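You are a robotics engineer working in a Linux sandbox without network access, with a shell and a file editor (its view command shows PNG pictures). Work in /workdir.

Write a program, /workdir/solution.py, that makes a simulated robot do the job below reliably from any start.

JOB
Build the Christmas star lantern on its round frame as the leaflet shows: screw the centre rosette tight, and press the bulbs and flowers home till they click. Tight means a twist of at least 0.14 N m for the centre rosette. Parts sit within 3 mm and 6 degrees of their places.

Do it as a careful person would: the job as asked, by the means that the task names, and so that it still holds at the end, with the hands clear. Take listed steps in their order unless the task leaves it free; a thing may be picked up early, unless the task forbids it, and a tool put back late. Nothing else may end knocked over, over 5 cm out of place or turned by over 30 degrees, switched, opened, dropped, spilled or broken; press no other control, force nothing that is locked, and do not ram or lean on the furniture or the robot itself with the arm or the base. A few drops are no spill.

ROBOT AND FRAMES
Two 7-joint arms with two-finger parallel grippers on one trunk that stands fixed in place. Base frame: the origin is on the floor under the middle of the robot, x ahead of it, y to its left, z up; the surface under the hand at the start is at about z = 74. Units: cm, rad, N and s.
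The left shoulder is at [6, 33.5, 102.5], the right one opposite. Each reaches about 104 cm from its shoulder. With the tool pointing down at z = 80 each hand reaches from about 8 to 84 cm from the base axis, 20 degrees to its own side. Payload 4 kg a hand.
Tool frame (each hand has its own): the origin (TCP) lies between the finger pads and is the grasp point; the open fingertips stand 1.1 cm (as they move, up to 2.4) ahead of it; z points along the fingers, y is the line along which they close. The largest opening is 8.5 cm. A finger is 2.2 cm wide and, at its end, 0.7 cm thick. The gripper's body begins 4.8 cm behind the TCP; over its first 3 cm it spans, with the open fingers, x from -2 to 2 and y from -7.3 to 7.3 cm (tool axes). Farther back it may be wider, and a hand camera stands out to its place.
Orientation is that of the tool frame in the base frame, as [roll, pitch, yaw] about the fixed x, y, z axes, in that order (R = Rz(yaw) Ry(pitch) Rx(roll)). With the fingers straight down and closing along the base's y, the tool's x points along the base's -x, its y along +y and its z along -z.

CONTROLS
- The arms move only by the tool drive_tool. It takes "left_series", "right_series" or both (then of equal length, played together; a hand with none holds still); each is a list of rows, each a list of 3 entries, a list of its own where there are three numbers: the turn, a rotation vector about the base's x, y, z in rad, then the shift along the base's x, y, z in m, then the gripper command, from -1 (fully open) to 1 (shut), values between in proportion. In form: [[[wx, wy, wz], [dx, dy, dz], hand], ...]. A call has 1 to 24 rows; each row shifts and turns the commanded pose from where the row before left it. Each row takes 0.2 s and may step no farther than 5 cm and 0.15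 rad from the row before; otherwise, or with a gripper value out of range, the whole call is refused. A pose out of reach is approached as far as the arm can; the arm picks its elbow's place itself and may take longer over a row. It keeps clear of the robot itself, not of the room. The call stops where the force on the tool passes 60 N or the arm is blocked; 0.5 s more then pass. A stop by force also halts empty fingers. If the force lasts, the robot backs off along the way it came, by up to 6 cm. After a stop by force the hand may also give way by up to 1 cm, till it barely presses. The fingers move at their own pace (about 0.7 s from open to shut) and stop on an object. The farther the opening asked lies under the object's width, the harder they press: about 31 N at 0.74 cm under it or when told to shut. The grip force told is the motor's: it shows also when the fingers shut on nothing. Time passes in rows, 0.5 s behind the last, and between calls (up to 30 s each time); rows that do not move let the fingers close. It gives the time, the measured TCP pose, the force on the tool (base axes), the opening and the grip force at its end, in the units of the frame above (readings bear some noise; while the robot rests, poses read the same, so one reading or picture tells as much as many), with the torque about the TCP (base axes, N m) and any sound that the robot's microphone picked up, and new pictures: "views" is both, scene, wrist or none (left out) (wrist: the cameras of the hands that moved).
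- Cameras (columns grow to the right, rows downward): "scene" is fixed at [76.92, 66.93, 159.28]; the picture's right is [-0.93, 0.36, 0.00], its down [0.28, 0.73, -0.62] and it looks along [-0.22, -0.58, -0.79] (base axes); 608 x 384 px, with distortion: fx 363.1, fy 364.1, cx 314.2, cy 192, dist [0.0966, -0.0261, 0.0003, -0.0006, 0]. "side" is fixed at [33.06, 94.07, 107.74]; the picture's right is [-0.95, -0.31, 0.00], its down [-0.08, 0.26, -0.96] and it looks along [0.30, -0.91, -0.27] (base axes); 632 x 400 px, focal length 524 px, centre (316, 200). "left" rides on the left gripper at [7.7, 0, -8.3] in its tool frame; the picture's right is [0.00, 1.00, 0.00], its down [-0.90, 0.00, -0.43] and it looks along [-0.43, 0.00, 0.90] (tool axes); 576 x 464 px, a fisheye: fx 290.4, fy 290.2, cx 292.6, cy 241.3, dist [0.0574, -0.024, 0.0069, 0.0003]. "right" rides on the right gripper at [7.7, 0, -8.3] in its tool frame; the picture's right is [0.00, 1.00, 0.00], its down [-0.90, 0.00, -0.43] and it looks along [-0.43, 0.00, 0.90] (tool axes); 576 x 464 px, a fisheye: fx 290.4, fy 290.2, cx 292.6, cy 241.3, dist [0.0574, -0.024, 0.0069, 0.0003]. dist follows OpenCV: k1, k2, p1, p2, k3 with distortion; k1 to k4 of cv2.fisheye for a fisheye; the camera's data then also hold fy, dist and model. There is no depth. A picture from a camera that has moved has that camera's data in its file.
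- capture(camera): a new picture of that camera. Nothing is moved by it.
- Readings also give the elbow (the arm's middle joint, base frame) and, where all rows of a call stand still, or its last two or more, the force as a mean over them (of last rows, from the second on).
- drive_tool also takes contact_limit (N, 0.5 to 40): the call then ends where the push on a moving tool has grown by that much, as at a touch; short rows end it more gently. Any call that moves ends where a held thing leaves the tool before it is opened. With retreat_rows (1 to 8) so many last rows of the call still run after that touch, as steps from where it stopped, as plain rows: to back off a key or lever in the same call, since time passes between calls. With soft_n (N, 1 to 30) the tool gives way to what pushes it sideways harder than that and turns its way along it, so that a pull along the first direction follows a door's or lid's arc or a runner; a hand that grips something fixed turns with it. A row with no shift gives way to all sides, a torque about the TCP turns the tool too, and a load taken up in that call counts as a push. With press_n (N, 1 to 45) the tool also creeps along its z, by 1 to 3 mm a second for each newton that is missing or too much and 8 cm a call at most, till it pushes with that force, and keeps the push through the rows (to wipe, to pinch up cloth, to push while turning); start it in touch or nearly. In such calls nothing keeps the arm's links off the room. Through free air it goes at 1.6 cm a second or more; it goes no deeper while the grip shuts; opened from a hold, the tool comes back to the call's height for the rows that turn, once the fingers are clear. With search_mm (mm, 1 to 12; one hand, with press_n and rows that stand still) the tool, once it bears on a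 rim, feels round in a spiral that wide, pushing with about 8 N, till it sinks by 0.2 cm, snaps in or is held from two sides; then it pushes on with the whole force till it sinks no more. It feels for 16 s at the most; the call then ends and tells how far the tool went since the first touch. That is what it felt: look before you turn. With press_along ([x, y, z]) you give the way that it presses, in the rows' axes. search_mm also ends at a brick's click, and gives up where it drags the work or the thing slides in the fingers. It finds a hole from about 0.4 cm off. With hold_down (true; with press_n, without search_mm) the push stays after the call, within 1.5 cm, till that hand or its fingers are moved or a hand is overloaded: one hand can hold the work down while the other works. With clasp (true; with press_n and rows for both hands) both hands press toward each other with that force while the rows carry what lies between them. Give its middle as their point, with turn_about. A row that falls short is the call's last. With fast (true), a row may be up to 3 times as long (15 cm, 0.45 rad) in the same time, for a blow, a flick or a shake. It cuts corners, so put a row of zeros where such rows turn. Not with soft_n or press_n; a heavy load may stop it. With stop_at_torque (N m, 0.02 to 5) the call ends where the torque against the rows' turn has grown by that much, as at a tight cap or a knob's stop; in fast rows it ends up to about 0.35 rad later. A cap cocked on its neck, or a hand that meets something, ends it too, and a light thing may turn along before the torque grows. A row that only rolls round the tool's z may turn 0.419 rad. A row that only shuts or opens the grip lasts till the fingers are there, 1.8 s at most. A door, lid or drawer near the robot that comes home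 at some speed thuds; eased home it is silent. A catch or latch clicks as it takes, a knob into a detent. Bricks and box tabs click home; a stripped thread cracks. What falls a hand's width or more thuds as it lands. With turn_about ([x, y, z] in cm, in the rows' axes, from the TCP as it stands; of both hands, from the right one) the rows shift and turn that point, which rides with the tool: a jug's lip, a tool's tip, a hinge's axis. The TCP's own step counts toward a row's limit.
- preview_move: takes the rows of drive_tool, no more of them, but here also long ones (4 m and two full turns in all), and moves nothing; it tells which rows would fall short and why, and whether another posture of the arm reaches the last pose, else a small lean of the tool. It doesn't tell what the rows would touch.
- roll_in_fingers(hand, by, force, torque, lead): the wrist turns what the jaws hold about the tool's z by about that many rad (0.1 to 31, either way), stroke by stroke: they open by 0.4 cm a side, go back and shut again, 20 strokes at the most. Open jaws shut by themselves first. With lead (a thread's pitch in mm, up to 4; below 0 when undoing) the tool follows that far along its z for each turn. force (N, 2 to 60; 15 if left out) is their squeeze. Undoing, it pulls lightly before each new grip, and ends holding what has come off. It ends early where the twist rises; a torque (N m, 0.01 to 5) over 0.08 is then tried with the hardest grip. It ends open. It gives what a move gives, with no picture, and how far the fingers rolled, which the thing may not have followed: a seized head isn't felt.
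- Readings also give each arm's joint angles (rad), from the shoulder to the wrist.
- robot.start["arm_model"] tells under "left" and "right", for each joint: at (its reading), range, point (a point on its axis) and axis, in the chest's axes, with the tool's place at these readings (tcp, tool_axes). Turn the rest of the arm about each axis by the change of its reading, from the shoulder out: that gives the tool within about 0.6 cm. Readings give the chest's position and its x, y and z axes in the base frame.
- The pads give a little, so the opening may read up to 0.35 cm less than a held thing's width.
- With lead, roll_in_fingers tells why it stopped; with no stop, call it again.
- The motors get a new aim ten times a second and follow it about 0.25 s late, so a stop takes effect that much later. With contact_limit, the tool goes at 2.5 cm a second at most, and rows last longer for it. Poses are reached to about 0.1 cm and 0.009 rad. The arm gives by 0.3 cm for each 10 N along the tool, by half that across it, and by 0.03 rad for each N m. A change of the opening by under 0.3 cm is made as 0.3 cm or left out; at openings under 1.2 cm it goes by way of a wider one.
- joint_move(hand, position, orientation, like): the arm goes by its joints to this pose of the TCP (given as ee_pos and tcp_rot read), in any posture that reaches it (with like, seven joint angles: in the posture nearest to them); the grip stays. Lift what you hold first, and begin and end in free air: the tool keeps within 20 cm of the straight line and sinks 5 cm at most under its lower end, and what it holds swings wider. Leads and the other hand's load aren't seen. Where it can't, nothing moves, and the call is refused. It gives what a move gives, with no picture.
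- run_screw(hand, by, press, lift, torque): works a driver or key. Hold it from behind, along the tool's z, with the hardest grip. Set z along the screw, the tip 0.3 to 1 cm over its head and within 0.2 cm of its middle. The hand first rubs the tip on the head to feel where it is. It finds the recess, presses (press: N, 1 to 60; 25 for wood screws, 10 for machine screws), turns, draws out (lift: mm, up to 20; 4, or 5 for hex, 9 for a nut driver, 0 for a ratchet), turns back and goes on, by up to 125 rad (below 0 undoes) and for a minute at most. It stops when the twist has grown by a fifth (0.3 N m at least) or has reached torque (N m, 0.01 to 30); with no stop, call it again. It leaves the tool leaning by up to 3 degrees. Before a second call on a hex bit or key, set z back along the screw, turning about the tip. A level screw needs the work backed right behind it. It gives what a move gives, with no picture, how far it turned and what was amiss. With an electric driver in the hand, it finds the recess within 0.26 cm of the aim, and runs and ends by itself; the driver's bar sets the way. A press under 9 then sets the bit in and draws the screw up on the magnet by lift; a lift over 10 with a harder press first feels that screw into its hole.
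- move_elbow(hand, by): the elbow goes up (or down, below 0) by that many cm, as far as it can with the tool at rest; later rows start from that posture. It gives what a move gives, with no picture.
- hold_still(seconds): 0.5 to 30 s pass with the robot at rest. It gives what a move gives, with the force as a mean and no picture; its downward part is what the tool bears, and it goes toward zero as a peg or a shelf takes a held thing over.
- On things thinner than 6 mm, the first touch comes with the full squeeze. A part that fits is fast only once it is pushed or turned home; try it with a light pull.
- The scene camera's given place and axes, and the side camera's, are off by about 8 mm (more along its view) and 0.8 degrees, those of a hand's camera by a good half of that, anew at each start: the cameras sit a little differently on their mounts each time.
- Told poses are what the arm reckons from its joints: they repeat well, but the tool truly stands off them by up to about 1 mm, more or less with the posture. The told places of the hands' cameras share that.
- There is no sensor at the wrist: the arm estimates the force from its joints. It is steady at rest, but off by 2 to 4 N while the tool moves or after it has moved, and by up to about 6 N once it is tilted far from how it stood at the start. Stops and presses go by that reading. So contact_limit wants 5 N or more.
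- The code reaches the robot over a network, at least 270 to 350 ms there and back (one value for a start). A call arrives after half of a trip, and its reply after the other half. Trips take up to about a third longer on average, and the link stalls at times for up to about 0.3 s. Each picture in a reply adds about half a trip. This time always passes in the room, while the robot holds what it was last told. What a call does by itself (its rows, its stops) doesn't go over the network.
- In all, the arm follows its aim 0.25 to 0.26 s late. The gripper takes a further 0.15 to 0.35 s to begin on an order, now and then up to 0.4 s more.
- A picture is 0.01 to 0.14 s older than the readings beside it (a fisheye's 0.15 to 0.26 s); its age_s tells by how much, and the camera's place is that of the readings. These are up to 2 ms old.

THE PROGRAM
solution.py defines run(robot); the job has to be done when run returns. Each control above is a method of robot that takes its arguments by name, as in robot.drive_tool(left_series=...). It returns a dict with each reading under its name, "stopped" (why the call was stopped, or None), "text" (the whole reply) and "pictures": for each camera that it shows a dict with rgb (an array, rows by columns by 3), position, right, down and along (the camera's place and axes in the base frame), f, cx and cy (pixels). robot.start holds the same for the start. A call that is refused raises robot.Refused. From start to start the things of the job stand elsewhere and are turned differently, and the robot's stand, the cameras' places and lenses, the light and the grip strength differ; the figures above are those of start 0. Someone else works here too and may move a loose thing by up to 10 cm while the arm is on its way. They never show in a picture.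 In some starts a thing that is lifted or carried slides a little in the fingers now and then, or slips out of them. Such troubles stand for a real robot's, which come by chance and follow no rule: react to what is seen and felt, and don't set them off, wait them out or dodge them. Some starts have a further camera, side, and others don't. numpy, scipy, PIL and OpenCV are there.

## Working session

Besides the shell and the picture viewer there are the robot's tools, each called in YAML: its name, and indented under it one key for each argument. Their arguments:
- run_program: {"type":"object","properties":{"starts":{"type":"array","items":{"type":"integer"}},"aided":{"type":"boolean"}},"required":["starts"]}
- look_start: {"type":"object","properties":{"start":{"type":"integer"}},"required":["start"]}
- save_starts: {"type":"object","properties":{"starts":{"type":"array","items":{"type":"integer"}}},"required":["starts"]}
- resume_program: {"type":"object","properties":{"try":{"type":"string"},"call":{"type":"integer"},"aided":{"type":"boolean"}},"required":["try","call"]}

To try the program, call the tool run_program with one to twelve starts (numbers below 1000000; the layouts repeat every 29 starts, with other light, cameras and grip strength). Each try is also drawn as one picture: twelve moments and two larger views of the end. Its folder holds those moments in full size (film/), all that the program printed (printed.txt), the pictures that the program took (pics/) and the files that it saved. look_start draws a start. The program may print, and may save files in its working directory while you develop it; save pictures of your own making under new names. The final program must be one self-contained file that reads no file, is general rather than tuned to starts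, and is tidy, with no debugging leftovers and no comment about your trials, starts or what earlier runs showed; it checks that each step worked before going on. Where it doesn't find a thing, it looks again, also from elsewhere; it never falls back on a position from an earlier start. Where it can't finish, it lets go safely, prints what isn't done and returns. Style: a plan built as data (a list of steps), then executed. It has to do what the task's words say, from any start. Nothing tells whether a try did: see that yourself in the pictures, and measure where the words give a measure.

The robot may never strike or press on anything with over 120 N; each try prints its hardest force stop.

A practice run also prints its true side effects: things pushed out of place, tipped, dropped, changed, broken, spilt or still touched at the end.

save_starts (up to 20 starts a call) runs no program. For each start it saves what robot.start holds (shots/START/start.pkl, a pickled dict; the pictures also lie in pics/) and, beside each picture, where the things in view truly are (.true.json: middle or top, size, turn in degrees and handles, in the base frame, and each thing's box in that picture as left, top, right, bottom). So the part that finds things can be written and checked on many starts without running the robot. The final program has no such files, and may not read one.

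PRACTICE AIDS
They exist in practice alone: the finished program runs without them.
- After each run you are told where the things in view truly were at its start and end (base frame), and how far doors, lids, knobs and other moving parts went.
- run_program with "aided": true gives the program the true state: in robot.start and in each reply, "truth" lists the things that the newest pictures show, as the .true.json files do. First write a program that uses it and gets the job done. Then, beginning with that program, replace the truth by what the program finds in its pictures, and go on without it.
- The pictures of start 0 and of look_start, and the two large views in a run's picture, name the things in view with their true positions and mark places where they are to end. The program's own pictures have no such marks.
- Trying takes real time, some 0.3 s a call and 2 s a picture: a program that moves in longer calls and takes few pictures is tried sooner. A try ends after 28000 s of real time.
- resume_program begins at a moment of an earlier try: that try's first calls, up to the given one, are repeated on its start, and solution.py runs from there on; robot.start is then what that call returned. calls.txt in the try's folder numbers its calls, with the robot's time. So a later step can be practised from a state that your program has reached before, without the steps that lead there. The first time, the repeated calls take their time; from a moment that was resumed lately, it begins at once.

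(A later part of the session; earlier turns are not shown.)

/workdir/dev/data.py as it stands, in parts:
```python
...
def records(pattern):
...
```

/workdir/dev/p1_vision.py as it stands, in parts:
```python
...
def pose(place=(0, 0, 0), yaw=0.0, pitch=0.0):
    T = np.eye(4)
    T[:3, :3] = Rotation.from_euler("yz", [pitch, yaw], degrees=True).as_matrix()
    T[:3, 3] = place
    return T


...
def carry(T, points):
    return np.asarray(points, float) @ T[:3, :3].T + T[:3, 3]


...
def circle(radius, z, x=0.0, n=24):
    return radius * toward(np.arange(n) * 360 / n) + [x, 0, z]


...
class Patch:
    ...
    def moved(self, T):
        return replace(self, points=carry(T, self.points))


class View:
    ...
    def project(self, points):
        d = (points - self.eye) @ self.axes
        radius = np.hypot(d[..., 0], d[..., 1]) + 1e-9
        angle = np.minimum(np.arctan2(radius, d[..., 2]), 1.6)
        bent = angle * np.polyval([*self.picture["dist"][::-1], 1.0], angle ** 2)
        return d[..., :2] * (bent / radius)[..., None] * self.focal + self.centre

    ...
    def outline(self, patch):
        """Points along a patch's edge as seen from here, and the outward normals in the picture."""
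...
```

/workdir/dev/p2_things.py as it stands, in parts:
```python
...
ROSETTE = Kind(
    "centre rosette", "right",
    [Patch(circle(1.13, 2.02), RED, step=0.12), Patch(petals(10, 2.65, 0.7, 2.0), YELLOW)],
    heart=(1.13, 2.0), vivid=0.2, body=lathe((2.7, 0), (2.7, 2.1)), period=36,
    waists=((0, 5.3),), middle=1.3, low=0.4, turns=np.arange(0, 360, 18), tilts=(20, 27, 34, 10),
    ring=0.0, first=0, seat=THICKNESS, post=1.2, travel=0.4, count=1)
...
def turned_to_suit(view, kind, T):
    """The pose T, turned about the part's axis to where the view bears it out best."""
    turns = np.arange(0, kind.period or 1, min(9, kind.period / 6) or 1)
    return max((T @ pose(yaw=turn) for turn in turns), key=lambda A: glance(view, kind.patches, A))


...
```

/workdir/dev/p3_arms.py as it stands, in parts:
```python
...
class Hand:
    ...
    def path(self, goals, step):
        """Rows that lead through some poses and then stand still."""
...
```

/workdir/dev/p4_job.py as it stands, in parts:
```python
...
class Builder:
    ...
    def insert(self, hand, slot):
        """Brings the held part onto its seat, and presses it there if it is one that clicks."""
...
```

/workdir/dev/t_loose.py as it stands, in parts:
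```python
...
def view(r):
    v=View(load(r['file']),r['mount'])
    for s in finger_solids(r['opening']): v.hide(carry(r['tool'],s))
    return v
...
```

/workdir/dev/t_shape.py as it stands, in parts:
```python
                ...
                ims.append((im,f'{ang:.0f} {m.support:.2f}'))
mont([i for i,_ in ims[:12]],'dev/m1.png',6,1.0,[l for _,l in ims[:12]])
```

```bash
cd /workdir; cat dev/p4_job.py
```

```text
# ---------------------------------------------------------------- ways to take a part

SPARES = (1.4, 0.8)  # how much wider than a part the fingers open around it, the best first
DETOUR = 7.0  # the cost of setting a part aside to take it anew


@dataclass
class Grip:
    """One way to hold a part."""
    tool: np.ndarray  # in the part's axes
    width: float
    opening: float
    cost: float


@dataclass
class Choice:
    """A part, what stands around it, the grip for it, and where it must be set aside first, if so."""
    cost: float
    part: np.ndarray = None
    around: list = None
    grip: Grip = None
    aside: np.ndarray = None


def gripping(kind, waist, turn, tilt):
    """The tool's pose in the axes of a part that it holds."""
    (x, width), lean = waist, np.radians(tilt)
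    T = tool_pose([x, 0, kind.middle], turn, tilt)
    beyond = (kind.middle - kind.low - 1.1 * abs(np.sin(lean))) / np.cos(lean)
    return shifted(T, (beyond - fingertips(width)) * T[:3, 2])


@lru_cache(maxsize=None)
def grips(kind):
    """All ways to hold a part, the best first."""
    return sorted((Grip(gripping(kind, waist, turn, tilt), waist[1], waist[1] + spare, 0.8 * i + 0.4 * j + k)
                   for i, waist in enumerate(kind.waists) for j, tilt in enumerate(kind.tilts)
                   for k, spare in enumerate(SPARES) for turn in kind.turns), key=lambda grip: grip.cost)


def footprint(solid):
    """The sides of a convex solid as seen from above, and its top."""
    return ConvexHull(solid[:, :2]).equations, solid[:, 2].max()


def crowding(points, around):
    """A cost for how near some points, coming straight down, get to the footprints around."""
    gaps = [np.max(points[:, :2] @ sides[:, :2].T + sides[:, 2], 1)[points[:, 2] < top + 0.1] for sides, top in around]
    gap = np.min(np.hstack(gaps), initial=0.5)
    return 8 * (0.5 - gap) + 10 * (gap < 0.1)


def same_fingers(A, B):
    """Whether two poses of the tool put the fingers in about the same places."""
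    return apart(A, B) < 0.8 and abs(A[:3, 1] @ B[:3, 1]) > 0.94


# ---------------------------------------------------------------- the job

TABLE = 74.0  # a first guess; the pictures refine it
SNUG = 0.07  # N m at which the rosette has come down, and the loose frame does not yet turn along
TWIST = 0.3  # N m to which it is then tightened, well over the 0.14 that counts as tight
HOLD = 14  # N with which the frame is held against the table meanwhile
PITCH = 1.0  # mm
LEAFLET = 19.0  # what shows this far beyond the frame's middle is only a picture on the leaflet
ATTEMPTS = 6

# Sights of the frame that tell how a camera sits on its mount: distance, turn, roll.
SIGHTS = ((25, 0, 30), (23, 55, 0), (25, 0, -30), (23, -55, 0))
# Where a hand looks for parts: cm ahead of the frame and out to its own side.
LOOKOUTS = ((-2, 30), (0, 0), (8, 32), (-14, 30), (-2, 46), (0, 15), (-20, 5), (12, 12))


class Builder:
    """Knows where the frame is and what is on it, and does the steps of the plan."""

    def __init__(self, robot):
        self.robot = robot
        self.hands = {side: Hand(robot, side) for side in ("left", "right")}
        self.frame = None
        self.table = TABLE
        self.fitted = set()  # (kind, slot) pairs
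        self.tries = Counter()  # how often a part has been brought to each such seat
        self.vacated = {kind: [] for kind in KINDS}  # the poses in which the taken parts stood
        self.blocked = []  # poses of the tool on the way to which the fingers met something
        self.lead = None  # where to look first for a part that has gone astray

    # ---- the hands

    def park(self, hand):
        if not hand.parked:
            hand.swing(tool_pose([38, 42 * hand.outward, self.table + 24], 15 * hand.outward, 0), self.table + 16)
            hand.parked = True

    def use(self, side):
        """One hand works at a time; the other waits at its own side."""
        self.park(self.hands["right" if side == "left" else "left"])
        return self.hands[side]

    def loaded(self):
        return next((hand for hand in self.hands.values() if hand.load), None)

    def look_at(self, hand, spot, *sight):
        T = hand.lookout(np.asarray(spot, float), *sight)
        if T is None:
            return None
        tallest = self.table + (6.5 if self.tries[BULB, 0] else 5.3)
        hand.swing(T, tallest + 2.5 + SAG + (3 if hand.load else 0))
        return hand.look()

    # ---- the frame

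    def find_frame(self, hand):
        """Looks for the frame from where it was last seen, and then from all along the table."""
        spots = [(60, y * hand.outward, self.table) for y in (10, -10, 30)]
        about = 0.0
        if self.frame is not None:
            spots, about = [self.frame[:3, 3]] + spots, yaw_of(self.frame)
        for spot in spots:
            view = self.look_at(hand, spot, 32)
            if view and hand.load:
                view.hide(carry(hand.part, hand.load.kind.body))
            match = view and spot_frame(view, self.table, self.fitted, about)
            if match:
                self.frame = match.pose
                note("frame", self.frame, support=match.support)
                return view
        raise Setback("the frame was not found")

    def follow_frame(self, hand, view):
        """Refits the frame to a close view. If it is not about where it was, it is looked for."""
        match = view and fit([view], frame_patches(self.fitted), self.frame, [1, 1, 0.1, 0, 0, 3], 0.8, 2)
        match and note("follow", match.pose, support=match.support, seen=match.seen, moved=change_from(self.frame, match.pose))  #D
        if not match or match.support < 0.5 or match.seen < 0.15:
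            self.find_frame(hand)
            raise Setback("the frame was not where it had been")
        self.frame = shifted(match.pose, (self.table + FRAME_HEIGHT - match.pose[2, 3]) * UP)

    def calibrate(self, side):
        """Finds how a hand's camera sits on its mount, from sights of the frame all round."""
        hand = self.use(side)
        patches = frame_patches(self.fitted)
        views = [self.find_frame(hand)] + [self.look_at(hand, self.frame[:3, 3], *sight) for sight in SIGHTS]
        views = [view for view in views if view]

        def misfit(values):
            frame, misses = nudged(self.frame, values[6:] * [1, 1, 1, 0, 0, 1]), []
            for view, (points, pixels, normals) in marks:
                view.set_mount(values[:6])
                misses.append(np.sum((view.project(carry(frame, points)) - pixels) * normals, 1))
            return np.hstack([*misses, values * np.repeat([2.0, 0.1], 6)])

        for search in (1.6, 0.3, 0.0):
            matches = [fit([view], patches, self.frame, [1, 1, 1, 1, 1, 2], search, 2) for view in views]
            marks = [(view, match.marks) for view, match in zip(views, matches) if match.support > 0.55]
            if len(marks) < 4:
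                raise Setback("the frame was not seen well enough")
            solved = least_squares(misfit, np.r_[hand.mount, np.zeros(6)], loss="soft_l1", f_scale=0.5)
            error = np.median(np.abs(misfit(solved.x)))
            if error > 1.0:
                raise Setback("the sights of the frame do not agree")
            hand.mount, self.frame = solved.x[:6], nudged(self.frame, solved.x[6:] * [1, 1, 1, 0, 0, 1])
            for view in views:
                view.set_mount(hand.mount)
        note("calibrate", self.frame, mount=hand.mount, error=error, support=[m.support for m in matches])
        self.table = self.frame[2, 3] - FRAME_HEIGHT

    def seat(self, kind, slot):
        return self.frame @ kind.place(slot)

    # ---- finding and taking a part

    def loose_parts(self, view):
        """The kind and pose of each loose part in a view, beside the frame or dropped on it."""
        for kind, slot in self.fitted:
            view.hide(carry(self.seat(kind, slot), circle(*kind.heart)))
        loose = []
        for kind in (kind for kind in KINDS if any((kind, slot) not in self.fitted for slot in range(kind.count))):
            parts = [T for T in spot_parts(view, kind, self.table + kind.stands)
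                     if apart(T, self.frame) > FRAME_RADIUS and T[0, 3] < self.frame[0, 3] + LEAFLET]
            if kind is not BULB:
                known = parts + [self.seat(kind, slot) for fitted, slot in self.fitted if fitted is kind]
                parts += [T for T in spot_parts(view, kind, self.table + FRAME_HEIGHT + 0.5)
                          if apart(T, self.frame) < FRAME_RADIUS + 1 and all(apart(T, A) > 1.5 for A in known)]
            for part in parts:
                view.hide(carry(part, circle(*kind.heart)))
                loose.append((kind, part))
        return loose

    def around(self, loose):
        """The footprints of all that stands on the frame and of some loose parts."""
        solids = [carry(self.frame, solid) for solid in frame_solids(self.fitted)]
        solids += [carry(part, kind.body) for kind, part in loose]
        solids += [carry(part, RACK) for kind, part in loose if kind is BULB]
        return [footprint(solid) for solid in solids]

    def choose(self, hand, kind, slot, part, around):
        """The best way to take a part and bring it to its seat, or else to a free place."""
        goals = [(0.0, self.seat(kind, slot), None)]
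        goals += [(DETOUR, place, place) for place in self.vacated[kind]
                  if apart(place, part) > 4 and not crowding(carry(place, kind.body), around)]
        best = Choice(np.inf)
        for grip in grips(kind):
            tool, fingers = part @ grip.tool, finger_points(grip.opening)
            cost = grip.cost + hand.effort(tool) + 6 * sum(same_fingers(tool, T) for T in self.blocked)
            if cost < best.cost:
                cost += crowding(carry(tool, fingers), around)
            for extra, place, aside in goals:
                if cost + extra < best.cost:
                    there = hand.bringing(kind, np.linalg.inv(grip.tool), place)
                    total = cost + extra + hand.effort(there) + crowding(carry(there, fingers), around)
                    if total < best.cost:
                        best = Choice(total, part, around, grip, aside)
        return best

    def search(self, kind, slot):
        """Looks for loose parts of a kind, from one place after another; gives a hand and its choice."""
        for side in sorted(self.hands, key=lambda name: name != kind.hand):
            hand = self.use(side)
            spots = [self.frame[:3, 3] + [ahead, out * hand.outward, 0] for ahead, out in LOOKOUTS]
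            for spot in spots if self.lead is None else [self.lead] + spots:
                view = self.look_at(hand, [*spot[:2], self.table], 26)
                loose = self.loose_parts(view) if view else []
                choices = [self.choose(hand, kind, slot, part, self.around(loose[:k] + loose[k + 1:]))
                           for k, (found, part) in enumerate(loose) if found is kind]
                note("spotted " + " ".join(f"{k.name[:6]}{_fmt(T[:3, 3])}l{lean_of(T):.0f}" for k, T in loose if k is kind), cost=[c.cost for c in choices], others=len(loose) - len(choices))
                choices = [choice for choice in choices if choice.grip]
                if choices:
                    # A part that has dropped onto the frame is in the way there, so it comes first.
                    return hand, min(choices, key=lambda c: (apart(c.part, self.frame) > FRAME_RADIUS, c.cost))
                self.lead = next((part[:3, 3] for found, part in loose if found is kind), self.lead)
        raise Setback(f"no loose {kind.name} was found within reach")

    def measure(self, hand, kind, part, grip):
        """Looks at a part from two sides on the way down to it, and gives its exact pose."""
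        views, hearts, level = [], [], self.table + kind.stands
        for _ in range(2):
            tool = part @ grip.tool
            heading = tool_angles(tool)[0]
            if views:
                above = shifted(tool, 4.5 * UP - 1.5 * toward(heading))
                hand.go(shifted(above, 2.5 * UP), above)
            else:
                beside = [shifted(tool, 7 * UP + 9.5 * toward(heading + turn)) for turn in (180, 130, -130)]
                hand.travel(min(beside, key=hand.effort), self.table + 10)
            views.append(hand.look())
            match = fit_part(views[-1:], kind, part, level, 1.2)
            note("near", match.pose, support=match.support, seen=match.seen, shares=match.shares)
            if not convincing(kind, match):
                raise Setback(f"the {kind.name} is no longer where it was seen")
            part = match.pose
            hearts.append(carry(part, kind.heart[1] * UP))
        heart = crossing([view.eye for view in views], hearts)
        note("crossed", shifted(part, heart - hearts[-1]), over_level=heart[2] - kind.heart[1] - level)
        return fit_part(views, kind, shifted(part, heart - hearts[-1]), level).pose

    def take(self, kind, slot):
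        hand, choice = self.search(kind, slot)
        self.lead = choice.part[:3, 3]
        hand.asked = choice.grip.opening
        part = self.measure(hand, kind, choice.part, choice.grip)
        choice = self.choose(hand, kind, slot, part, choice.around)
        if not choice.grip:
            raise Setback(f"the {kind.name} is out of reach")
        grip = choice.grip
        goal, hand.asked = part @ grip.tool, grip.opening
        hand.travel(shifted(goal, 3 * UP), goal[2, 3] + 4.5)
        if not hand.feel(goal, 0.5) and hand.tool[2, 3] > goal[2, 3] + 0.4:
            self.blocked.append(goal)
            raise Setback(f"something is in the fingers' way at the {kind.name}")
        held = np.linalg.inv(hand.tool) @ part
        hand.shut()
        note("shut", part, opening=hand.opening, width=grip.width, cost=choice.cost, off=change_from(goal, hand.tool)[:3], tilt=tool_angles(goal))
        if abs(hand.opening - grip.width) > 0.7:
            raise Setback(f"the fingers missed the {kind.name}")
        hand.load, self.lead = Load(kind, held, grip.width, grip.opening), None
        if apart(part, self.frame) > FRAME_RADIUS + 3 and lean_of(part) < 1:
            self.vacated[kind].append(part)
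        hand.rise(self.table + kind.carried - part[2, 3])
        if choice.aside is not None:
            self.set_down(hand, choice.aside)
            raise Setback(f"the {kind.name} was hemmed in, and is now set aside")
        return hand

    def set_down(self, hand, place):
        """Puts the held part on a place where one of its kind has stood."""
        kind = hand.load.kind
        goal = hand.bringing(kind, hand.load.pose, place)
        hand.travel(shifted(goal, 2.5 * UP), goal[2, 3] + self.table + kind.carried - place[2, 3])
        hand.feel(shifted(goal, -0.3 * UP))
        if kind is BULB and hand.tool[2, 3] > goal[2, 3] + 0.3:
            hand.press(9, search_mm=8)
        self.vacated[kind] = [T for T in self.vacated[kind] if apart(T, place) > 4]
        self.lead = place[:3, 3]
        self.let_go(hand)

    def let_go(self, hand):
        behind = shifted(hand.tool, 7 * UP - 5 * toward(tool_angles(hand.tool)[0]))
        hand.open(hand.load.opening)
        hand.rise(7)
        hand.go(behind)

    # ---- fitting it

    def follow_held(self, hand, view):
        """Refits the held part, which may have slid in the fingers, and then masks it in the view."""
        load = hand.load
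        between_pads = np.ptp(load.kind.body[:, 1]) < load.width + 0.5
        match = fit_part([View(view.picture, hand.mount) if between_pads else view],
                         load.kind, hand.part, hand.part[2, 3], 0.8)
        note("held", match.pose, support=match.support, seen=match.seen, shares=match.shares, moved=change_from(hand.part, match.pose), opening=hand.opening)
        if convincing(load.kind, match):
            load.pose = np.linalg.inv(hand.tool) @ match.pose
        view.hide(carry(hand.part, load.kind.body))

    def insert(self, hand, slot):
        """Brings the held part onto its seat, and presses it there if it is one that clicks."""
        load, kind = hand.load, hand.load.kind
        seat = self.seat(kind, slot)
        spin = np.linalg.inv(seat) @ hand.bringing(kind, load.pose, seat) @ load.pose

        def over(height):
            return shifted(self.seat(kind, slot) @ spin, height * UP) @ np.linalg.inv(load.pose)

        def gap():
            return hand.part[2, 3] - seat[2, 3]

        high = self.table + kind.carried - seat[2, 3]
        hand.travel(shifted(over(high), -6 * toward(tool_angles(over(high))[0])), over(high)[2, 3])
        view = hand.look()
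        self.follow_held(hand, view)
        self.follow_frame(hand, view)
        hand.go(over(high), over(kind.post + 1.1))
        view = hand.look()
        self.follow_held(hand, view)
        self.follow_frame(hand, view)
        hand.go(over(kind.post + 0.9))
        self.tries[kind, slot] += 1
        span = min(1 + 3 * self.tries[kind, slot], 9)
        hand.clicked = False
        hand.feel(over(-0.25), 0.25)
        note("felt", hand.part, gap=gap(), hand=hand)
        if gap() > kind.travel + 0.15:
            hand.press(9, search_mm=span)
            note("searched", hand.part, gap=gap(), hand=hand)
        if not kind.clicks:
            if gap() > kind.travel + 0.4:
                raise Setback(f"the {kind.name} did not find its seat")
            return
        for force, manner in ((18, {"soft_n": 3}), (25, {"soft_n": 3}), (9, {"search_mm": span + 2}),
                              (32, {"soft_n": 3})):
            if not hand.clicked:
                hand.press(force, **manner)
                note("pressed", hand.part, gap=gap(), hand=hand)
        if not hand.clicked and gap() > 0.05:
            raise Setback(f"the {kind.name} did not find its seat")

    def sits(self, view, kind, slot):
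        """Whether a view shows a part flat on its seat. The list of fitted parts is kept to that."""
        seat = self.seat(kind, slot)
        match = fit_part([view], kind, seat if kind is POINT else turned_to_suit(view, kind, seat), seat[2, 3], 0.3)
        note("sits", match.pose, support=match.support, seen=match.seen, shares=match.shares, off=change_from(seat, match.pose)[:3])
        flat = lean_of(match.pose) < 8 and match.pose[2, 3] - seat[2, 3] < kind.travel + 0.45
        if convincing(kind, match) and flat and apart(match.pose, seat) < 0.3:
            self.fitted.add((kind, slot))
            return True
        self.fitted.discard((kind, slot))
        return False

    def looks_seated(self, kind, slot):
        hand = self.use(kind.hand)
        view = self.look_at(hand, (self.seat(kind, slot)[:3, 3] + self.frame[:3, 3]) / 2, 21)
        self.follow_frame(hand, view)
        return self.sits(view, kind, slot)

    def push_home(self, kind, slot):
        """Presses a part that stands on its seat with the shut fingertips."""
        top = carry(self.seat(kind, slot), kind.body[:, 2].max() * UP)
        ways = [(hand, tilt, tool_pose(top, hand.facing(top), tilt))
                for hand in self.hands.values() for tilt in (0, 7, 14, 21)]
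        ways = [(hand, tilt, shifted(T, -fingertips(0) * T[:3, 2])) for hand, tilt, T in ways]
        hand, _, goal = min(ways, key=lambda way: way[0].effort(way[2]) + way[1] / 14 + 2 * way[0].parked)
        self.use(hand.side).shut()
        hand.travel(shifted(goal, 2.5 * UP), self.table + 12)
        hand.clicked = False
        hand.feel(shifted(goal, -0.3 * UP), 0.25)
        for force in (18, 25, 32):
            if not hand.clicked:
                hand.press(force)
                note("pushed", hand.tool, gap=hand.tool[2, 3] - goal[2, 3], hand=hand)
        home = hand.clicked or abs(hand.tool[2, 3] - goal[2, 3]) < 0.35
        hand.rise(8)
        hand.open(WIDEST)
        if not home:
            raise Setback(f"the {kind.name} did not go home")

    def mount(self, kind, slot):
        """Takes a part and fits it. After a setback it goes on from where things stand."""
        hand, tries = self.loaded(), self.tries[kind, slot]
        if hand and tries == 2 and kind is not BULB and self.vacated[kind]:
            self.set_down(hand, self.vacated[kind][-1])
            hand = None
        elif not hand and tries and self.looks_seated(kind, slot):
            return self.push_home(kind, slot) if kind.clicks else None
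        hand = hand or self.take(kind, slot)
        self.insert(hand, slot)
        self.let_go(hand)
        view = hand.look()
        self.fitted.add((kind, slot))
        self.follow_frame(hand, view)
        if not self.sits(view, kind, slot):
            self.lead = self.seat(kind, slot)[:3, 3]
            raise Setback(f"the {kind.name} does not sit right")
        if kind.clicks and not hand.clicked:
            self.push_home(kind, slot)

    def inspect(self, side, *kinds):
        """Looks over the fitted parts of some kinds, and fits anew what has come off."""
        hand = self.loaded() or self.use(side)
        if not hand.load:
            hand.open(WIDEST)
        view = self.look_at(hand, self.frame[:3, 3], 25)
        self.follow_frame(hand, view)
        for kind, slot in [seat for seat in self.tries if seat[0] in kinds and not self.sits(view, *seat)]:
            self.lead = self.seat(kind, slot)[:3, 3]
            self.mount(kind, slot)

    def tighten(self):
        """Screws the rosette down with whichever hand can stand upright over it."""
        def upright(hand):
            turn = hand.facing(self.frame[:3, 3]) - yaw_of(self.frame)
            return shifted(self.seat(ROSETTE, 0) @ gripping(ROSETTE, ROSETTE.waists[0], turn, 0), 0.25 * UP)

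        side = min(self.hands.values(), key=lambda hand: hand.effort(upright(hand))).side
        self.inspect(side, ROSETTE)
        hand = self.use(side)
        hand.asked = opening = ROSETTE.waists[0][1] + 1.7
        hand.travel(shifted(upright(hand), 3 * UP), self.table + 10)
        if not hand.feel(upright(hand), 0.5):
            raise Setback("something is in the fingers' way at the rosette")
        for _ in range(9):
            snug = hand.roll(SNUG, PITCH)
            note("roll", hand.tool, hand=hand)
            if snug:
                hand.shut()
                hand.press(HOLD, soft_n=3)
                tight = hand.twist(TWIST, HOLD) and hand.twist(TWIST, HOLD)
                note("twist", hand.tool, hand=hand, M=hand.reply[hand.side + "_moment"])
                hand.open(opening)
                if tight:
                    hand.rise(8)
                    return
        raise Setback("the rosette does not tighten")

    def put_back(self):
        hand = self.loaded()
        if hand:
            kind = hand.load.kind
            free = pose([self.frame[0, 3] - FRAME_RADIUS - 4, 20 * hand.outward, self.table], yaw_of(hand.part))
            self.set_down(hand, self.vacated[kind][-1] if self.vacated[kind] else free)

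    def clear_hands(self):
        for hand in self.hands.values():
            self.park(hand)

    # ---- when things go wrong

    def recover(self, setback):
        """Gets the hands back into free air."""
        for hand in self.hands.values():
            if isinstance(setback, Slip) and hand.load:
                self.lead = hand.part[:3, 3]
                hand.open(hand.load.opening)
            elif not hand.load and hand.asked == 0:
                hand.open(hand.opening + SPARES[0])
            if not hand.parked:
                hand.rise(max(self.table + 12 - hand.tool[2, 3], 0))

    def attempt(self, title, action, *arguments):
        """Does a step, several times if need be; tells whether it got done."""
        for _ in range(ATTEMPTS):
            try:
                action(self, *arguments)
            except (Setback, self.robot.Refused) as setback:
                print(f"{title}: {setback}")
                with suppress(Setback, self.robot.Refused):
                    self.recover(setback)
                if "no loose" in str(setback) and _ > 0: return False  #D
            else:
                print("done:", title)
                return True
        return False


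PLAN = [
    ("set the left camera", Builder.calibrate, "left"),
    ("set the right camera", Builder.calibrate, "right"),
    *[(f"lay star point {slot + 1}", Builder.mount, POINT, slot) for slot in range(5)],
    ("check the star", Builder.inspect, "left", POINT),
    ("set the rosette on its stud", Builder.mount, ROSETTE, 0),
    ("screw the rosette tight", Builder.tighten),
    *[(f"press flower {slot + 1} home", Builder.mount, FLOWER, slot) for slot in range(5)],
    *[(f"press bulb {slot + 1} home", Builder.mount, BULB, slot) for slot in range(5)],
    ("check the lantern", Builder.inspect, "right", ROSETTE, FLOWER, BULB),
    ("take the hands away", Builder.clear_hands),
]


def run(robot):
    builder = Builder(robot)
    for number, step in enumerate(PLAN):
        if not builder.attempt(*step):
            builder.attempt("put back what is held", Builder.put_back)
            builder.attempt(*PLAN[-1])
            print("not done:", "; ".join(title for title, *_ in PLAN[number:]))
            return
```

```bash
cd /workdir; ls runs | tail -8; cat dev/sum.sh; cat dev/data.py; cat dev/t_loose.py; cat dev/exp.sh dev/xhelp.py; nproc
```

```text
022_start6
022_start7
022_start8
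022_start9
023_start11
024_start10
024_start6
024_start9
#!/bin/sh
# short digest of the runs with the given number
for d in /workdir/runs/$1_*; do echo "== $d"; grep -v '^  \|done:' $d/log.txt | cut -c1-200; grep 'heard' $d/log.txt | grep -v snap | cut -c1-150; tail -1 $d/log.txt | cut -c1-100; done
import pickle,glob,sys,numpy as np
sys.path.insert(0,'/workdir/dev')
from cam import load
def records(pattern):
    for d in sorted(glob.glob('/workdir/runs/'+pattern)):
        m=pickle.load(open(d+'/meta.pkl','rb'))
        fs=[f for f in sorted(glob.glob(d+'/pics/*.png'),key=lambda f:int(f.split('/')[-1].split('_')[0])) if not f.split('/')[-1].startswith('000_')]
        assert len(fs)==len(m),(d,len(fs),len(m))
        for r,f in zip(m,fs):
            r['file']=f; r['run']=d.split('/')[-1]
            yield r
import sys,time; sys.path.insert(0,'dev'); sys.path.insert(0,'.')
from data import *
src=''.join(open(f'/workdir/dev/{n}.py').read() for n in ('p1_vision','p2_things','p3_arms','p4_job'))
exec(src)
def note(*a,**k): pass
K={k.name:k for k in KINDS}
NAME={'star point':'point','flower':'flower','bulb':'bulb'}
CTR={'star point':[1.19,0,0.8],'flower':[0,0,0.9],'bulb':[0,0,2.25]}
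def builder(r):
    b=Builder.__new__(Builder); b.frame=r['frame']; b.table=r['table']; b.fitted={(K[k],s) for k,s in r['fitted']}; b.vacated={k:[] for k in KINDS}; b.blocked=[]
    return b
def view(r):
    v=View(load(r['file']),r['mount'])
    for s in finger_solids(r['opening']): v.hide(carry(r['tool'],s))
    return v
if __name__=='__main__':
  E={k:[] for k in NAME}; t0=time.time(); n=0
  for r in records(sys.argv[1]):
    if r['kind'] or r['n']<24 or r['tool'][2,3]<88: continue
    b=builder(r); v=view(r); L=b.loose_parts(v); n+=1
    used=set()
    for k,T in L:
        if k is ROSETTE:
            if abs(T[2,3]-74.65)>0.3 or lean_of(T)>1: print(r['run'],r['n'],'rosette',T[:3,3].round(2),lean_of(T))
            continue
        c=carry(T,CTR[k.name]); c_=[(np.linalg.norm(t['centre']-c),i) for i,t in enumerate(r['truth']) if NAME[k.name] in t['name']]
        d,i=min(c_,default=(99,0))
        if d>0.8 or lean_of(T)>1: print(r['run'],r['n'],'FALSE' if d>1.5 else 'off',k.name,c.round(1),round(d,2),round(lean_of(T)))
        else: E[k.name].append(c-r['truth'][i]['centre'])
        if d<1.5: used.add(i)
    v=view(r)
    for i,t in enumerate(r['truth']):
        if i not in used and any(x in t['name'] for x in NAME.values()) and np.linalg.norm(np.array(t['centre'][:2])-b.frame[:2,3])>15:
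            c=np.array(t['centre']); ring=c+circle(3,0); ok=v.sample(v.project(ring)[None])[1].all()
            if ok and np.linalg.norm(c[:2]-v.eye[:2])<20: print(r['run'],r['n'],'MISS',t['name'],c)
  print(n,'views',(time.time()-t0)/n,'s each')
  for k,e in E.items(): e=np.array(e); print(k,len(e),e.mean(0).round(2),e.std(0).round(2))
#!/bin/sh
cd /workdir; cat dev/p1_vision.py dev/p2_things.py dev/p3_arms.py dev/xhelp.py dev/$1.py > solution.py

def show(h,t=''):
    r=h.reply; s=h.side
    print(t, r['time_s'], r[s+'_ee_pos'], np.round(tool_angles(h.tool),1), 'F',r[s+'_ft_force'], r.get(s+'_mean force'),'M',r[s+'_moment'],'w',h.opening, *[x[:150] for x in r['text'].split('\n') if not x.startswith(('left_','right_','truth','time_s','chest','left joints','right joints'))])
2
```

```bash
cd /workdir; cut -c1-220 runs/024_start9/log.txt | head -150
```

```text
  [3] frame [63.49  5.4  76.22] y-1.8 l0.0 support=0.97
  [11] calibrate [63.33  5.2  75.51] y-2.0 l0.0 mount=[ 0.13 -0.19  0.62 -0.36  0.17  0.23] error=0.28 support=[0.97 0.97 0.97 0.96 0.98]
[11 t34 cpu2] done: set the left camera
  [15] frame [63.16  5.14 75.08] y-1.4 l0.0 support=1.
  [23] calibrate [63.23  5.12 75.55] y-1.4 l0.0 mount=[-0.07 -0.15 -0.52 -0.27  0.23 -0.02] error=0.26 support=[0.99 0.98 0.98 0.97 0.98]
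[23 t61 cpu3] done: set the right camera
  [27] spotted star p[56.66 38.38 74.75]l0 star p[72.64 34.48 74.75]l0 star p[56.82 29.93 74.75]l0 star p[72.43 43.02 74.75]l0 star p[56.45 46.83 74.75]l0 cost=[0.1   inf 0.12  inf 0.16] others=0.
  [30] near [56.68 38.26 74.75] y1.3 l0.0 support=0.99 seen=1. shares=[1.   1.   1.   0.99]
  [32] near [57.32 39.06 74.28] y-0.6 l1.9 support=0.2 seen=1. shares=[0.28 0.15 0.22 0.16]
[32 t79 cpu6] lay star point 1: the star point is no longer where it was seen
  [36] spotted star p[72.56 34.45 74.75]l0 star p[72.34 42.97 74.75]l0 star p[61.3  40.34 74.75]l0 star p[56.42 46.79 74.75]l0 star p[56.79 29.91 74.75]l0 cost=[ inf  inf 0.12 1.96 0.12] others=0.
  [39] near [56.79 29.91 74.75] y4.4 l0.0 support=0.97 seen=1. shares=[0.84 1.   1.   0.99]
  [41] near [56.91 29.88 74.75] y4.3 l0.0 support=0.76 seen=1. shares=[0.91 1.   0.75 0.67]
  [41] crossed [56.82 29.86 74.56] y4.3 l0.0 over_level=-0.19
  [45] shut [56.85 29.9  74.75] y4.2 l0.0 opening=4.68 width=4.7 cost=0.11 off=[-0.05  0.    0.03] tilt=[ 4.23 15.    0.  ]
  [49] held [64.    5.17 80.17] y-1.7 l0.0 support=0.75 seen=0.96 shares=[0.44 0.85 0.84 0.73] moved=[ 0.14  0.07 -0.    0.33 -0.01  0.14] opening=4.68
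  [49] follow [63.38  5.26 75.56] y-1.8 l0.0 support=0.98 seen=0.54 moved=[ 0.14  0.14  0.01 -0.    0.   -0.37]
  [51] held [70.01  5.1  78.17] y-2.0 l0.0 support=0.91 seen=0.96 shares=[0.84 0.69 0.97 0.83] moved=[ 0.03 -0.02 -0.   -0.   -0.11 -0.35] opening=4.68
  [51] follow [63.37  5.29 75.59] y-2.1 l0.0 support=0.69 seen=0.16 moved=[-0.    0.03  0.04 -0.   -0.   -0.28]
  [53] felt [70.06  5.06 75.65] y-1.9 l0.2 gap=0.1 hand=F[0.8, 0.4, 3.8] w4.68 [-1.5 15.  -0.1] 
  [57] follow [63.35  5.27 75.57] y-2.0 l0.0 support=0.93 seen=0.93 moved=[-0.02 -0.02  0.02 -0.   -0.    0.02]
  [57] sits [69.9   5.03 75.55] y-2.0 l0.0 support=0.98 seen=1. shares=[0.94 1.   1.   0.99] off=[-0.04  0.   -0.  ]
[57 t115 cpu10] done: lay star point 1
  [60] spotted star p[72.68 34.43 74.75]l0 star p[72.48 42.96 74.75]l0 star p[56.52 46.79 74.75]l0 star p[61.41 40.34 74.75]l0 cost=[1.51 1.53 3.35 1.48] others=0.
  [63] near [61.39 40.32 74.75] y-2.2 l0.0 support=0.99 seen=1. shares=[0.97 1.   1.   1.  ]
  [65] near [61.39 40.42 74.75] y-2.3 l0.0 support=0.85 seen=1. shares=[0.81 1.   0.89 0.8 ]
  [65] crossed [61.37 40.4  74.59] y-2.3 l0.0 over_level=-0.16
  [69] shut [61.4  40.36 74.75] y-2.1 l0.0 opening=4.61 width=4.7 cost=1.48 off=[0.04 0.03 0.02] tilt=[-2.13 15.   -0.  ]
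  [73] held [63.48  5.87 80.14] y69.9 l0.0 support=0.8 seen=0.97 shares=[0.34 0.31 0.95 0.89] moved=[-0.04  0.1  -0.    0.18 -0.18 -0.07] opening=4.61
  [73] follow [63.26  5.24 75.55] y-2.1 l0.0 support=0.91 seen=0.51 moved=[-0.09 -0.03  0.01 -0.    0.   -0.01]
  [75] held [65.58 11.42 78.27] y69.8 l0.0 support=0.86 seen=0.98 shares=[0.72 0.23 0.94 0.91] moved=[ 0.01 -0.   -0.   -0.11  0.04  0.03] opening=4.61
  [75] follow [63.23  5.26 75.55] y-2.0 l0.0 support=0.77 seen=0.15 moved=[-0.03  0.02  0.01  0.    0.    0.07]
  [77] felt [65.54 11.54 75.64] y70.3 l0.2 gap=0.09 hand=F[-2.2, 3.1, 4.4] w4.61 [70.3 15.   0.1] 
  [81] follow [63.25  5.25 75.6 ] y-2.0 l0.0 support=0.91 seen=0.91 moved=[ 0.02 -0.01  0.06 -0.   -0.   -0.05]
  [81] sits [65.51 11.38 75.55] y70.3 l0.0 support=0.97 seen=1. shares=[0.84 1.   1.   0.99] off=[-0.   -0.07 -0.  ]
[81 t152 cpu14] done: lay star point 2
  [84] spotted star p[72.68 34.45 74.75]l0 star p[72.48 42.98 74.75]l0 star p[56.51 46.8  74.75]l0 cost=[0.04 0.06 7.07] others=0.
  [87] near [72.69 34.49 74.75] y-178.5 l0.0 support=0.93 seen=1. shares=[0.75 1.   1.   0.93]
  [89] near [72.8  34.59 74.75] y-178.5 l0.0 support=0.85 seen=1. shares=[0.84 1.   0.83 0.84]
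  [89] crossed [72.76 34.54 74.53] y-178.5 l0.0 over_level=-0.22
  [93] shut [72.73 34.53 74.75] y-178.5 l0.0 opening=4.63 width=4.7 cost=0.04 off=[ 0.01 -0.02  0.1 ] tilt=[ 1.53 15.    0.  ]
  [97] held [53.35 13.11 80.14] y141.9 l0.0 support=0.69 seen=0.99 shares=[0.19 0.46 0.84 0.8 ] moved=[ 0.12  0.04 -0.   -0.23  0.18 -0.09] opening=4.63
  [97] follow [63.35  5.15 75.49] y-1.9 l0.0 support=0.94 seen=0.65 moved=[ 0.1  -0.1  -0.06 -0.    0.    0.15]
  [99] held [58.13  9.18 78.28] y142.4 l0.0 support=0.75 seen=0.99 shares=[0.62 0.62 0.81 0.77] moved=[-0.07 -0.03 -0.    0.12 -0.02 -0.1 ] opening=4.63
  [99] follow [63.33  5.18 75.52] y-1.9 l0.0 support=0.91 seen=0.77 moved=[-0.02  0.03 -0.03  0.    0.   -0.06]
  [101] felt [58.22  9.19 75.59] y141.7 l0.1 gap=0.04 hand=F[-0.8, 0.5, 5.6] w4.63 [-38.2  15.2   0.2] 
  [105] follow [63.29  5.13 75.48] y-2.0 l0.0 support=0.91 seen=0.78 moved=[-0.04 -0.04 -0.07 -0.    0.   -0.01]
  [105] sits [58.13  9.18 75.55] y141.7 l0.0 support=0.89 seen=1. shares=[0.44 1.   0.98 0.99] off=[ 0.05 -0.01 -0.  ]
[105 t190 cpu18] done: lay star point 3
  [108] spotted star p[72.43 43.05 74.75]l0 star p[56.43 46.84 74.75]l0 cost=[0.89 2.32] others=0.
  [111] near [72.49 43.08 74.75] y178.2 l0.0 support=0.98 seen=1. shares=[0.94 1.   1.   0.99]
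  [113] near [72.49 43.16 74.75] y178.4 l0.0 support=0.93 seen=1. shares=[0.88 1.   0.98 0.89]
  [113] crossed [72.49 43.15 74.62] y178.4 l0.0 over_level=-0.12
  [117] shut [72.49 43.13 74.75] y178.4 l0.0 opening=4.63 width=4.7 cost=0.89 off=[ 0.02 -0.03  0.09] tilt=[-1.56 15.    0.  ]
  [121] held [53.33 -1.68 80.26] y-146.6 l0.0 support=0.83 seen=0.99 shares=[0.88 0.92 0.98 0.63] moved=[ 0.49  0.33 -0.   -0.04 -0.16 -0.67] opening=4.39
  [121] follow [63.39  5.13 75.5 ] y-1.9 l0.0 support=0.89 seen=0.61 moved=[ 0.1  -0.   -0.05 -0.   -0.    0.07]
  [123] held [57.93  1.43 78.25] y-145.5 l0.0 support=0.83 seen=0.98 shares=[0.97 0.69 0.98 0.61] moved=[ 0.01 -0.02 -0.   -0.05 -0.03 -0.03] opening=4.39
  [123] follow [63.36  5.18 75.5 ] y-1.9 l0.0 support=0.8 seen=0.78 moved=[-0.02  0.04 -0.05 -0.    0.   -0.05]
  [125] stopped stopped in row 13 (left hand): the force on the tool changed by as much as was asked; the commanded pose now lies on the row's line, as far along as the tool got 
  [125] felt [57.96  1.5  75.69] y-146.1 l0.3 gap=0.15 hand=F[0.7, 1.3, 0.6] w4.37 [34.5 15.1 -0.1] stopped in row 13 (left hand): the force on the tool changed by as much as was asked; the commanded pose now lies on the
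  [129] follow [63.41  5.13 75.48] y-1.9 l0.0 support=0.86 seen=0.75 moved=[ 0.05 -0.05 -0.07 -0.   -0.    0.03]
  [129] sits [57.92  1.4  75.55] y-146.1 l0.0 support=0.91 seen=1. shares=[0.66 0.77 0.98 0.99] off=[-0.03 -0.03 -0.  ]
[129 t226 cpu21] done: lay star point 4
  [132] spotted star p[56.49 46.78 74.75]l0 cost=[0.42] others=0.
  [135] near [56.4  46.77 74.75] y-1.8 l0.0 support=0.98 seen=1. shares=[0.94 1.   0.98 1.  ]
  [137] near [56.37 46.89 74.75] y-1.6 l0.0 support=0.81 seen=1. shares=[0.75 1.   0.81 0.8 ]
  [137] crossed [56.37 46.86 74.61] y-1.6 l0.0 over_level=-0.14
  [141] shut [56.4  46.82 74.75] y-1.4 l0.0 opening=4.56 width=4.7 cost=0.42 off=[ 0.05 -0.02  0.12] tilt=[-1.38 15.   -0.  ]
  [145] held [63.61  4.62 80.13] y-73.8 l0.0 support=0.89 seen=0.97 shares=[0.94 0.08 0.94 0.9 ] moved=[ 0.04  0.08 -0.   -0.01 -0.18 -0.04] opening=4.56
  [145] follow [63.37  5.24 75.52] y-2.0 l0.0 support=0.9 seen=0.48 moved=[-0.05  0.11 -0.02  0.    0.   -0.06]
  [147] held [65.21 -1.14 78.23] y-73.8 l0.0 support=0.91 seen=0.98 shares=[0.88 0.62 0.92 0.94] moved=[-0.02 -0.03 -0.   -0.02  0.05 -0.04] opening=4.56
  [147] follow [63.4   5.23 75.5 ] y-2.0 l0.0 support=0.69 seen=0.19 moved=[ 0.03 -0.01 -0.05 -0.   -0.    0.02]
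  [149] felt [65.28 -1.13 75.6 ] y-74.3 l0.2 gap=0.05 hand=F[-0.4, -0.5, 3.9] w4.56 [-74.2  15.1  -0. ] 
  [153] follow [63.39  5.2  75.53] y-2.0 l0.0 support=0.83 seen=0.88 moved=[-0.01 -0.03 -0.02  0.    0.   -0.03]
  [153] sits [65.25 -1.1  75.55] y-74.4 l0.0 support=0.84 seen=1. shares=[0.16 1.   0.98 0.99] off=[ 0.03  0.05 -0.  ]
[153 t264 cpu25] done: lay star point 5
  [157] follow [63.36  5.19 75.56] y-1.9 l0.0 support=0.95 seen=1. moved=[-0.03 -0.01  0.01  0.    0.    0.03]
  [157] sits [69.85  4.96 75.55] y-1.9 l0.0 support=0.94 seen=1. shares=[0.66 1.   1.   1.  ] off=[-0.11 -0.01 -0.  ]
  [157] sits [65.57 11.26 75.55] y70.4 l0.0 support=0.94 seen=1. shares=[0.78 0.77 1.   0.99] off=[-0.04 -0.13 -0.  ]
  [157] sits [58.24  9.19 75.55] y141.7 l0.0 support=0.67 seen=1. shares=[0.78 0.85 0.65 0.6 ] off=[ 0.09 -0.06  0.  ]
  [157] sits [57.92  1.49 75.55] y-146.2 l0.0 support=0.95 seen=1. shares=[0.81 0.77 1.   1.  ] off=[ 0.03 -0.   -0.  ]
  [157] sits [65.19 -1.06 75.55] y-74.4 l0.0 support=0.96 seen=1. shares=[0.75 1.   1.   1.  ] off=[ 0.   0.1 -0. ]
[157 t271 cpu25] done: check the star
  [160] spotted centre[ 64.37 -35.36  74.75]l0 cost=[0.01] others=10.
  [163] near [ 64.31 -35.35  74.75] y28.3 l0.0 support=0.8 seen=1. shares=[0.98 0.67]
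  [165] near [ 64.37 -35.37  74.75] y28.9 l0.0 support=0.96 seen=1. shares=[1.   0.93]
  [165] crossed [ 64.34 -35.35  74.7 ] y28.9 l0.0 over_level=-0.05
  [169] shut [ 64.35 -35.36  74.75] y29.0 l0.0 opening=5.28 width=5.3 cost=0.01 off=[-0.03  0.05 -0.01] tilt=[-6.98 20.    0.  ]
  [173] held [58.47  1.74 80.16] y70.9 l0.0 support=0.62 seen=1. shares=[1.   0.37] moved=[ 0.1  -0.12  0.   -0.23 -0.16  0.97] opening=5.28
  [173] follow [63.28  5.1  75.53] y-1.4 l0.0 support=0.92 seen=0.78 moved=[-0.08 -0.09 -0.01 -0.    0.    0.56]
  [175] held [63.32  5.07 79.48] y69.8 l0.0 support=0.62 seen=1. shares=[1.   0.37] moved=[-0.01  0.06  0.    0.    0.   -1.02] opening=5.28
  [175] follow [63.24  5.13 75.57] y-1.4 l0.0 support=0.89 seen=0.58 moved=[-0.03  0.03  0.02 -0.    0.    0.01]
  [177] stopped stopped in row 11 (right hand): the force on the tool changed by as much as was asked; the commanded pose now lies on the row's line, as far along as the tool got 
  [177] felt [63.23  5.12 77.54] y70.7 l0.2 gap=0.39 hand=F[1.1, 0.7, 1.2] w5.28 [34.8 20.2 -0. ] stopped in row 11 (right hand): the force on the tool changed by as much as was asked; the commanded pose now lies on the 
  [181] follow [63.23  5.11 75.48] y-1.4 l0.0 support=0.9 seen=0.89 moved=[-0.01 -0.02 -0.07 -0.    0.    0.02]
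  [181] sits [62.86  5.17 77.94] y-2.2 l10.5 support=0.76 seen=1. shares=[1.   0.59] off=[-0.37  0.06  0.79]
[181 t308 cpu27] set the rosette on its stud: the centre rosette does not sit right
  [185] follow [63.25  5.11 75.53] y-1.4 l0.0 support=0.82 seen=0.9 moved=[ 0.02  0.   -0.02 -0.    0.   -0.  ]
  [185] sits [62.86  5.2  77.97] y-1.3 l11.0 support=0.72 seen=1. shares=[1.   0.53] off=[-0.38  0.09  0.82]
  [187] spotted  cost=[] others=2.
  [189] spotted  cost=[] others=10.
  [191] spotted centre[63.26  5.12 77.53]l0 cost=[0.] others=2.
  [194] near [62.88  5.06 78.04] y-2.5 l8.3 support=0.65 seen=1. shares=[0.97 0.43]
  [196] near [63.44  5.19 78.23] y-1.8 l0.0 support=0.73 seen=1. shares=[0.98 0.56]
  [196] crossed [63.28  5.13 77.52] y-1.8 l0.0 over_level=2.77
  [200] shut [63.26  5.13 77.56] y2.2 l0.0 opening=5.23 width=5.3 cost=0. off=[-0.06  0.09  0.06] tilt=[38.19 20.    0.  ]
  [204] held [58.31  1.56 80.11] y-4.0 l0.0 support=0.62 seen=1. shares=[1.   0.36] moved=[ 0.07 -0.06  0.    0.15 -0.04 -2.57] opening=5.23
  [204] follow [63.43  4.95 75.51] y-1.6 l0.0 support=0.92 seen=0.79 moved=[ 0.18 -0.16 -0.04 -0.    0.   -0.24]
  [206] held [63.44  4.98 79.5 ] y-1.7 l0.0 support=0.61 seen=1. shares=[1.   0.35] moved=[-0.01  0.04 -0.   -0.19  0.07 -0.15] opening=5.23
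  [206] follow [63.41  4.98 75.56] y-1.6 l0.0 support=0.91 seen=0.59 moved=[-0.02  0.03  0.01 -0.    0.   -0.01]
  [208] stopped stopped in row 11 (right hand): the force on the tool changed by as much as was asked; the commanded pose now lies on the row's line, as far along as the tool got 
  [208] felt [63.39  5.01 77.61] y-1.7 l0.0 gap=0.46 hand=F[1.1, 0.1, 0.7] w5.23 [37.2 19.9 -0.1] stopped in row 11 (right hand): the force on the tool changed by as much as was asked; the commanded pose now lies on the 
  [212] follow [63.33  4.98 75.54] y-1.7 l0.0 support=0.92 seen=0.91 moved=[-0.08  0.   -0.01 -0.    0.   -0.06]
  [212] sits [62.98  5.03 78.04] y-3.5 l10.1 support=0.74 seen=1. shares=[1.   0.57] off=[-0.35  0.04  0.89]
[212 t350 cpu32] set the rosette on its stud: the centre rosette does not sit right
  [216] follow [63.36  4.94 75.53] y-1.7 l0.0 support=0.82 seen=0.9 moved=[ 0.03 -0.04 -0.02 -0.   -0.   -0.  ]
  [216] sits [63.05  4.96 77.97] y-3.4 l8.6 support=0.74 seen=1. shares=[1.   0.57] off=[-0.31  0.02  0.82]
  [218] spotted  cost=[] others=3.
  [220] spotted  cost=[] others=10.
  [222] spotted  cost=[] others=2.
  [224] spotted  cost=[] others=9.
  [226] spotted  cost=[] others=5.
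  [228] spotted  cost=[] others=10.
  [230] spotted  cost=[] others=8.
  [232] spotted  cost=[] others=3.
  [234] spotted  cost=[] others=5.
  [238] spotted centre[63.68  4.91 77.58]l9 cost=[0.08] others=2.
  [241] near [63.45  4.91 77.27] y31.2 l0.0 support=0.83 seen=1. shares=[0.9  0.78]
  [243] near [63.84  5.06 77.95] y32.1 l7.8 support=0.81 seen=1. shares=[0.95 0.71]
  [243] crossed [63.74  5.08 77.54] y32.1 l7.8 over_level=2.77
  [247] shut [63.47  5.03 77.51] y32.2 l0.0 opening=5.23 width=5.3 cost=0.02 off=[-0.02 -0.03  0.07] tilt=[-21.84  20.     0.  ]
  [251] held [57.7   6.99 80.13] y34.3 l0.0 support=0.5 seen=1. shares=[0.91 0.22] moved=[ 0.02  0.04 -0.   -0.37 -0.35  0.32] opening=5.23
  [251] follow [63.43  5.01 75.51] y-2.3 l0.0 support=0.95 seen=0.85 moved=[ 0.07  0.07 -0.03 -0.    0.   -0.67]
  [253] held [63.4   5.   79.43] y34.3 l0.0 support=0.49 seen=1. shares=[0.91 0.2 ] moved=[ 0.01 -0.02 -0.   -0.1   0.04  0.51] opening=5.23
  [253] follow [63.47  5.03 75.55] y-2.3 l0.0 support=0.94 seen=0.66 moved=[ 0.04  0.02  0.   -0.    0.    0.  ]
  [255] stopped stopped in row 11 (left hand): the force on the tool changed by as much as was asked; the commanded pose now lies on the row's line, as far along as the tool got 
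  [255] felt [63.48  5.04 77.57] y33.9 l0.2 gap=0.42 hand=F[-0.2, -0.4, -0.5] w5.23 [-21.1  19.9   0.2] stopped in row 11 (left hand): the force on the tool changed by as much as was asked; the commanded pose now lies on
  [259] follow [63.47  5.01 75.53] y-2.3 l0.0 support=0.95 seen=0.99 moved=[-0.   -0.02 -0.02 -0.    0.    0.02]
  [259] sits [63.76  5.18 77.78] y-3.0 l10.2 support=0.78 seen=1. shares=[1.   0.64] off=[0.29 0.17 0.63]
[259 t426 cpu47] set the rosette on its stud: the centre rosette does not sit right
  [265] follow [63.33  4.94 75.52] y-1.8 l0.0 support=0.86 seen=0.89 moved=[-0.14 -0.07 -0.03 -0.   -0.    0.56]
  [265] sits [63.31  4.92 77.9 ] y-2.2 l0.0 support=0.68 seen=1. shares=[1.   0.47] off=[-0.02 -0.02  0.75]
[265 t437 cpu47] done: set the rosette on its stud
  [270] follow [63.42  5.   75.55] y-2.3 l0.0 support=0.94 seen=1. moved=[ 0.09  0.06  0.01 -0.    0.   -0.59]
  [270] sits [63.78  4.92 77.69] y-2.8 l10.8 support=0.94 seen=1. shares=[1.  0.9] off=[ 0.36 -0.08  0.54]
  [274] follow [63.33  4.95 75.53] y-1.8 l0.0 support=0.84 seen=0.9 moved=[-0.09 -0.05 -0.02 -0.   -0.    0.54]
  [274] sits [62.98  4.92 78.01] y-1.9 l9.9 support=0.73 seen=1. shares=[1.   0.55] off=[-0.35 -0.03  0.86]
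  [276] spotted  cost=[] others=2.
  [278] spotted  cost=[] others=10.
  [280] spotted  cost=[] others=2.
```

```bash
cd /workdir; cat > dev/t_ros.py <<'EOF'
import sys; sys.path.insert(0,'dev')
from t_loose import *
from PIL import Image
want={('024_start9',163):(64.34,-35.35,74.7),('024_start9',165):(64.34,-35.35,74.7),('024_start9',173):(58.47,1.74,80.16),('024_start9',181):(63.25,5.12,77.52),('024_start9',185):(63.25,5.12,77.52),('024_start9',194):(63.25,5.12,77.52),('024_start9',196):(63.25,5.12,77.52),('024_start9',270):(63.42,5.0,77.52)}
tiles=[]
for r in records('024_start9'):
    k=(r['run'],r['n'])
    if k in want:
        v=view(r); T=turned_to_suit(v,ROSETTE,pose(want[k]))
        c=v.project(carry(T,[0,0,1.5])); s=v.focal[0]/np.linalg.norm(T[:3,3]-v.eye)*4
        Z=200/s
        M=np.array([[Z,0,200-Z*c[0]],[0,Z,200-Z*c[1]]])
        im=cv2.warpAffine(np.asarray(v.picture['rgb']),M,(400,400),flags=cv2.INTER_CUBIC)
        for p in ROSETTE.patches:
            pts,_=v.outline(p.moved(T))
            for q in v.project(pts): cv2.circle(im,tuple(np.rint(M@np.r_[q,1]).astype(int)),1,(0,0,255),-1)
        cv2.putText(im,str(r['n']),(5,20),0,0.7,(255,255,255),2)
        tiles.append(im)
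Image.fromarray(np.vstack([np.hstack(tiles[:4]),np.hstack(tiles[4:8])])).save('dev/m1.png')
EOF
python dev/t_ros.py
```

```text
(no output)
```

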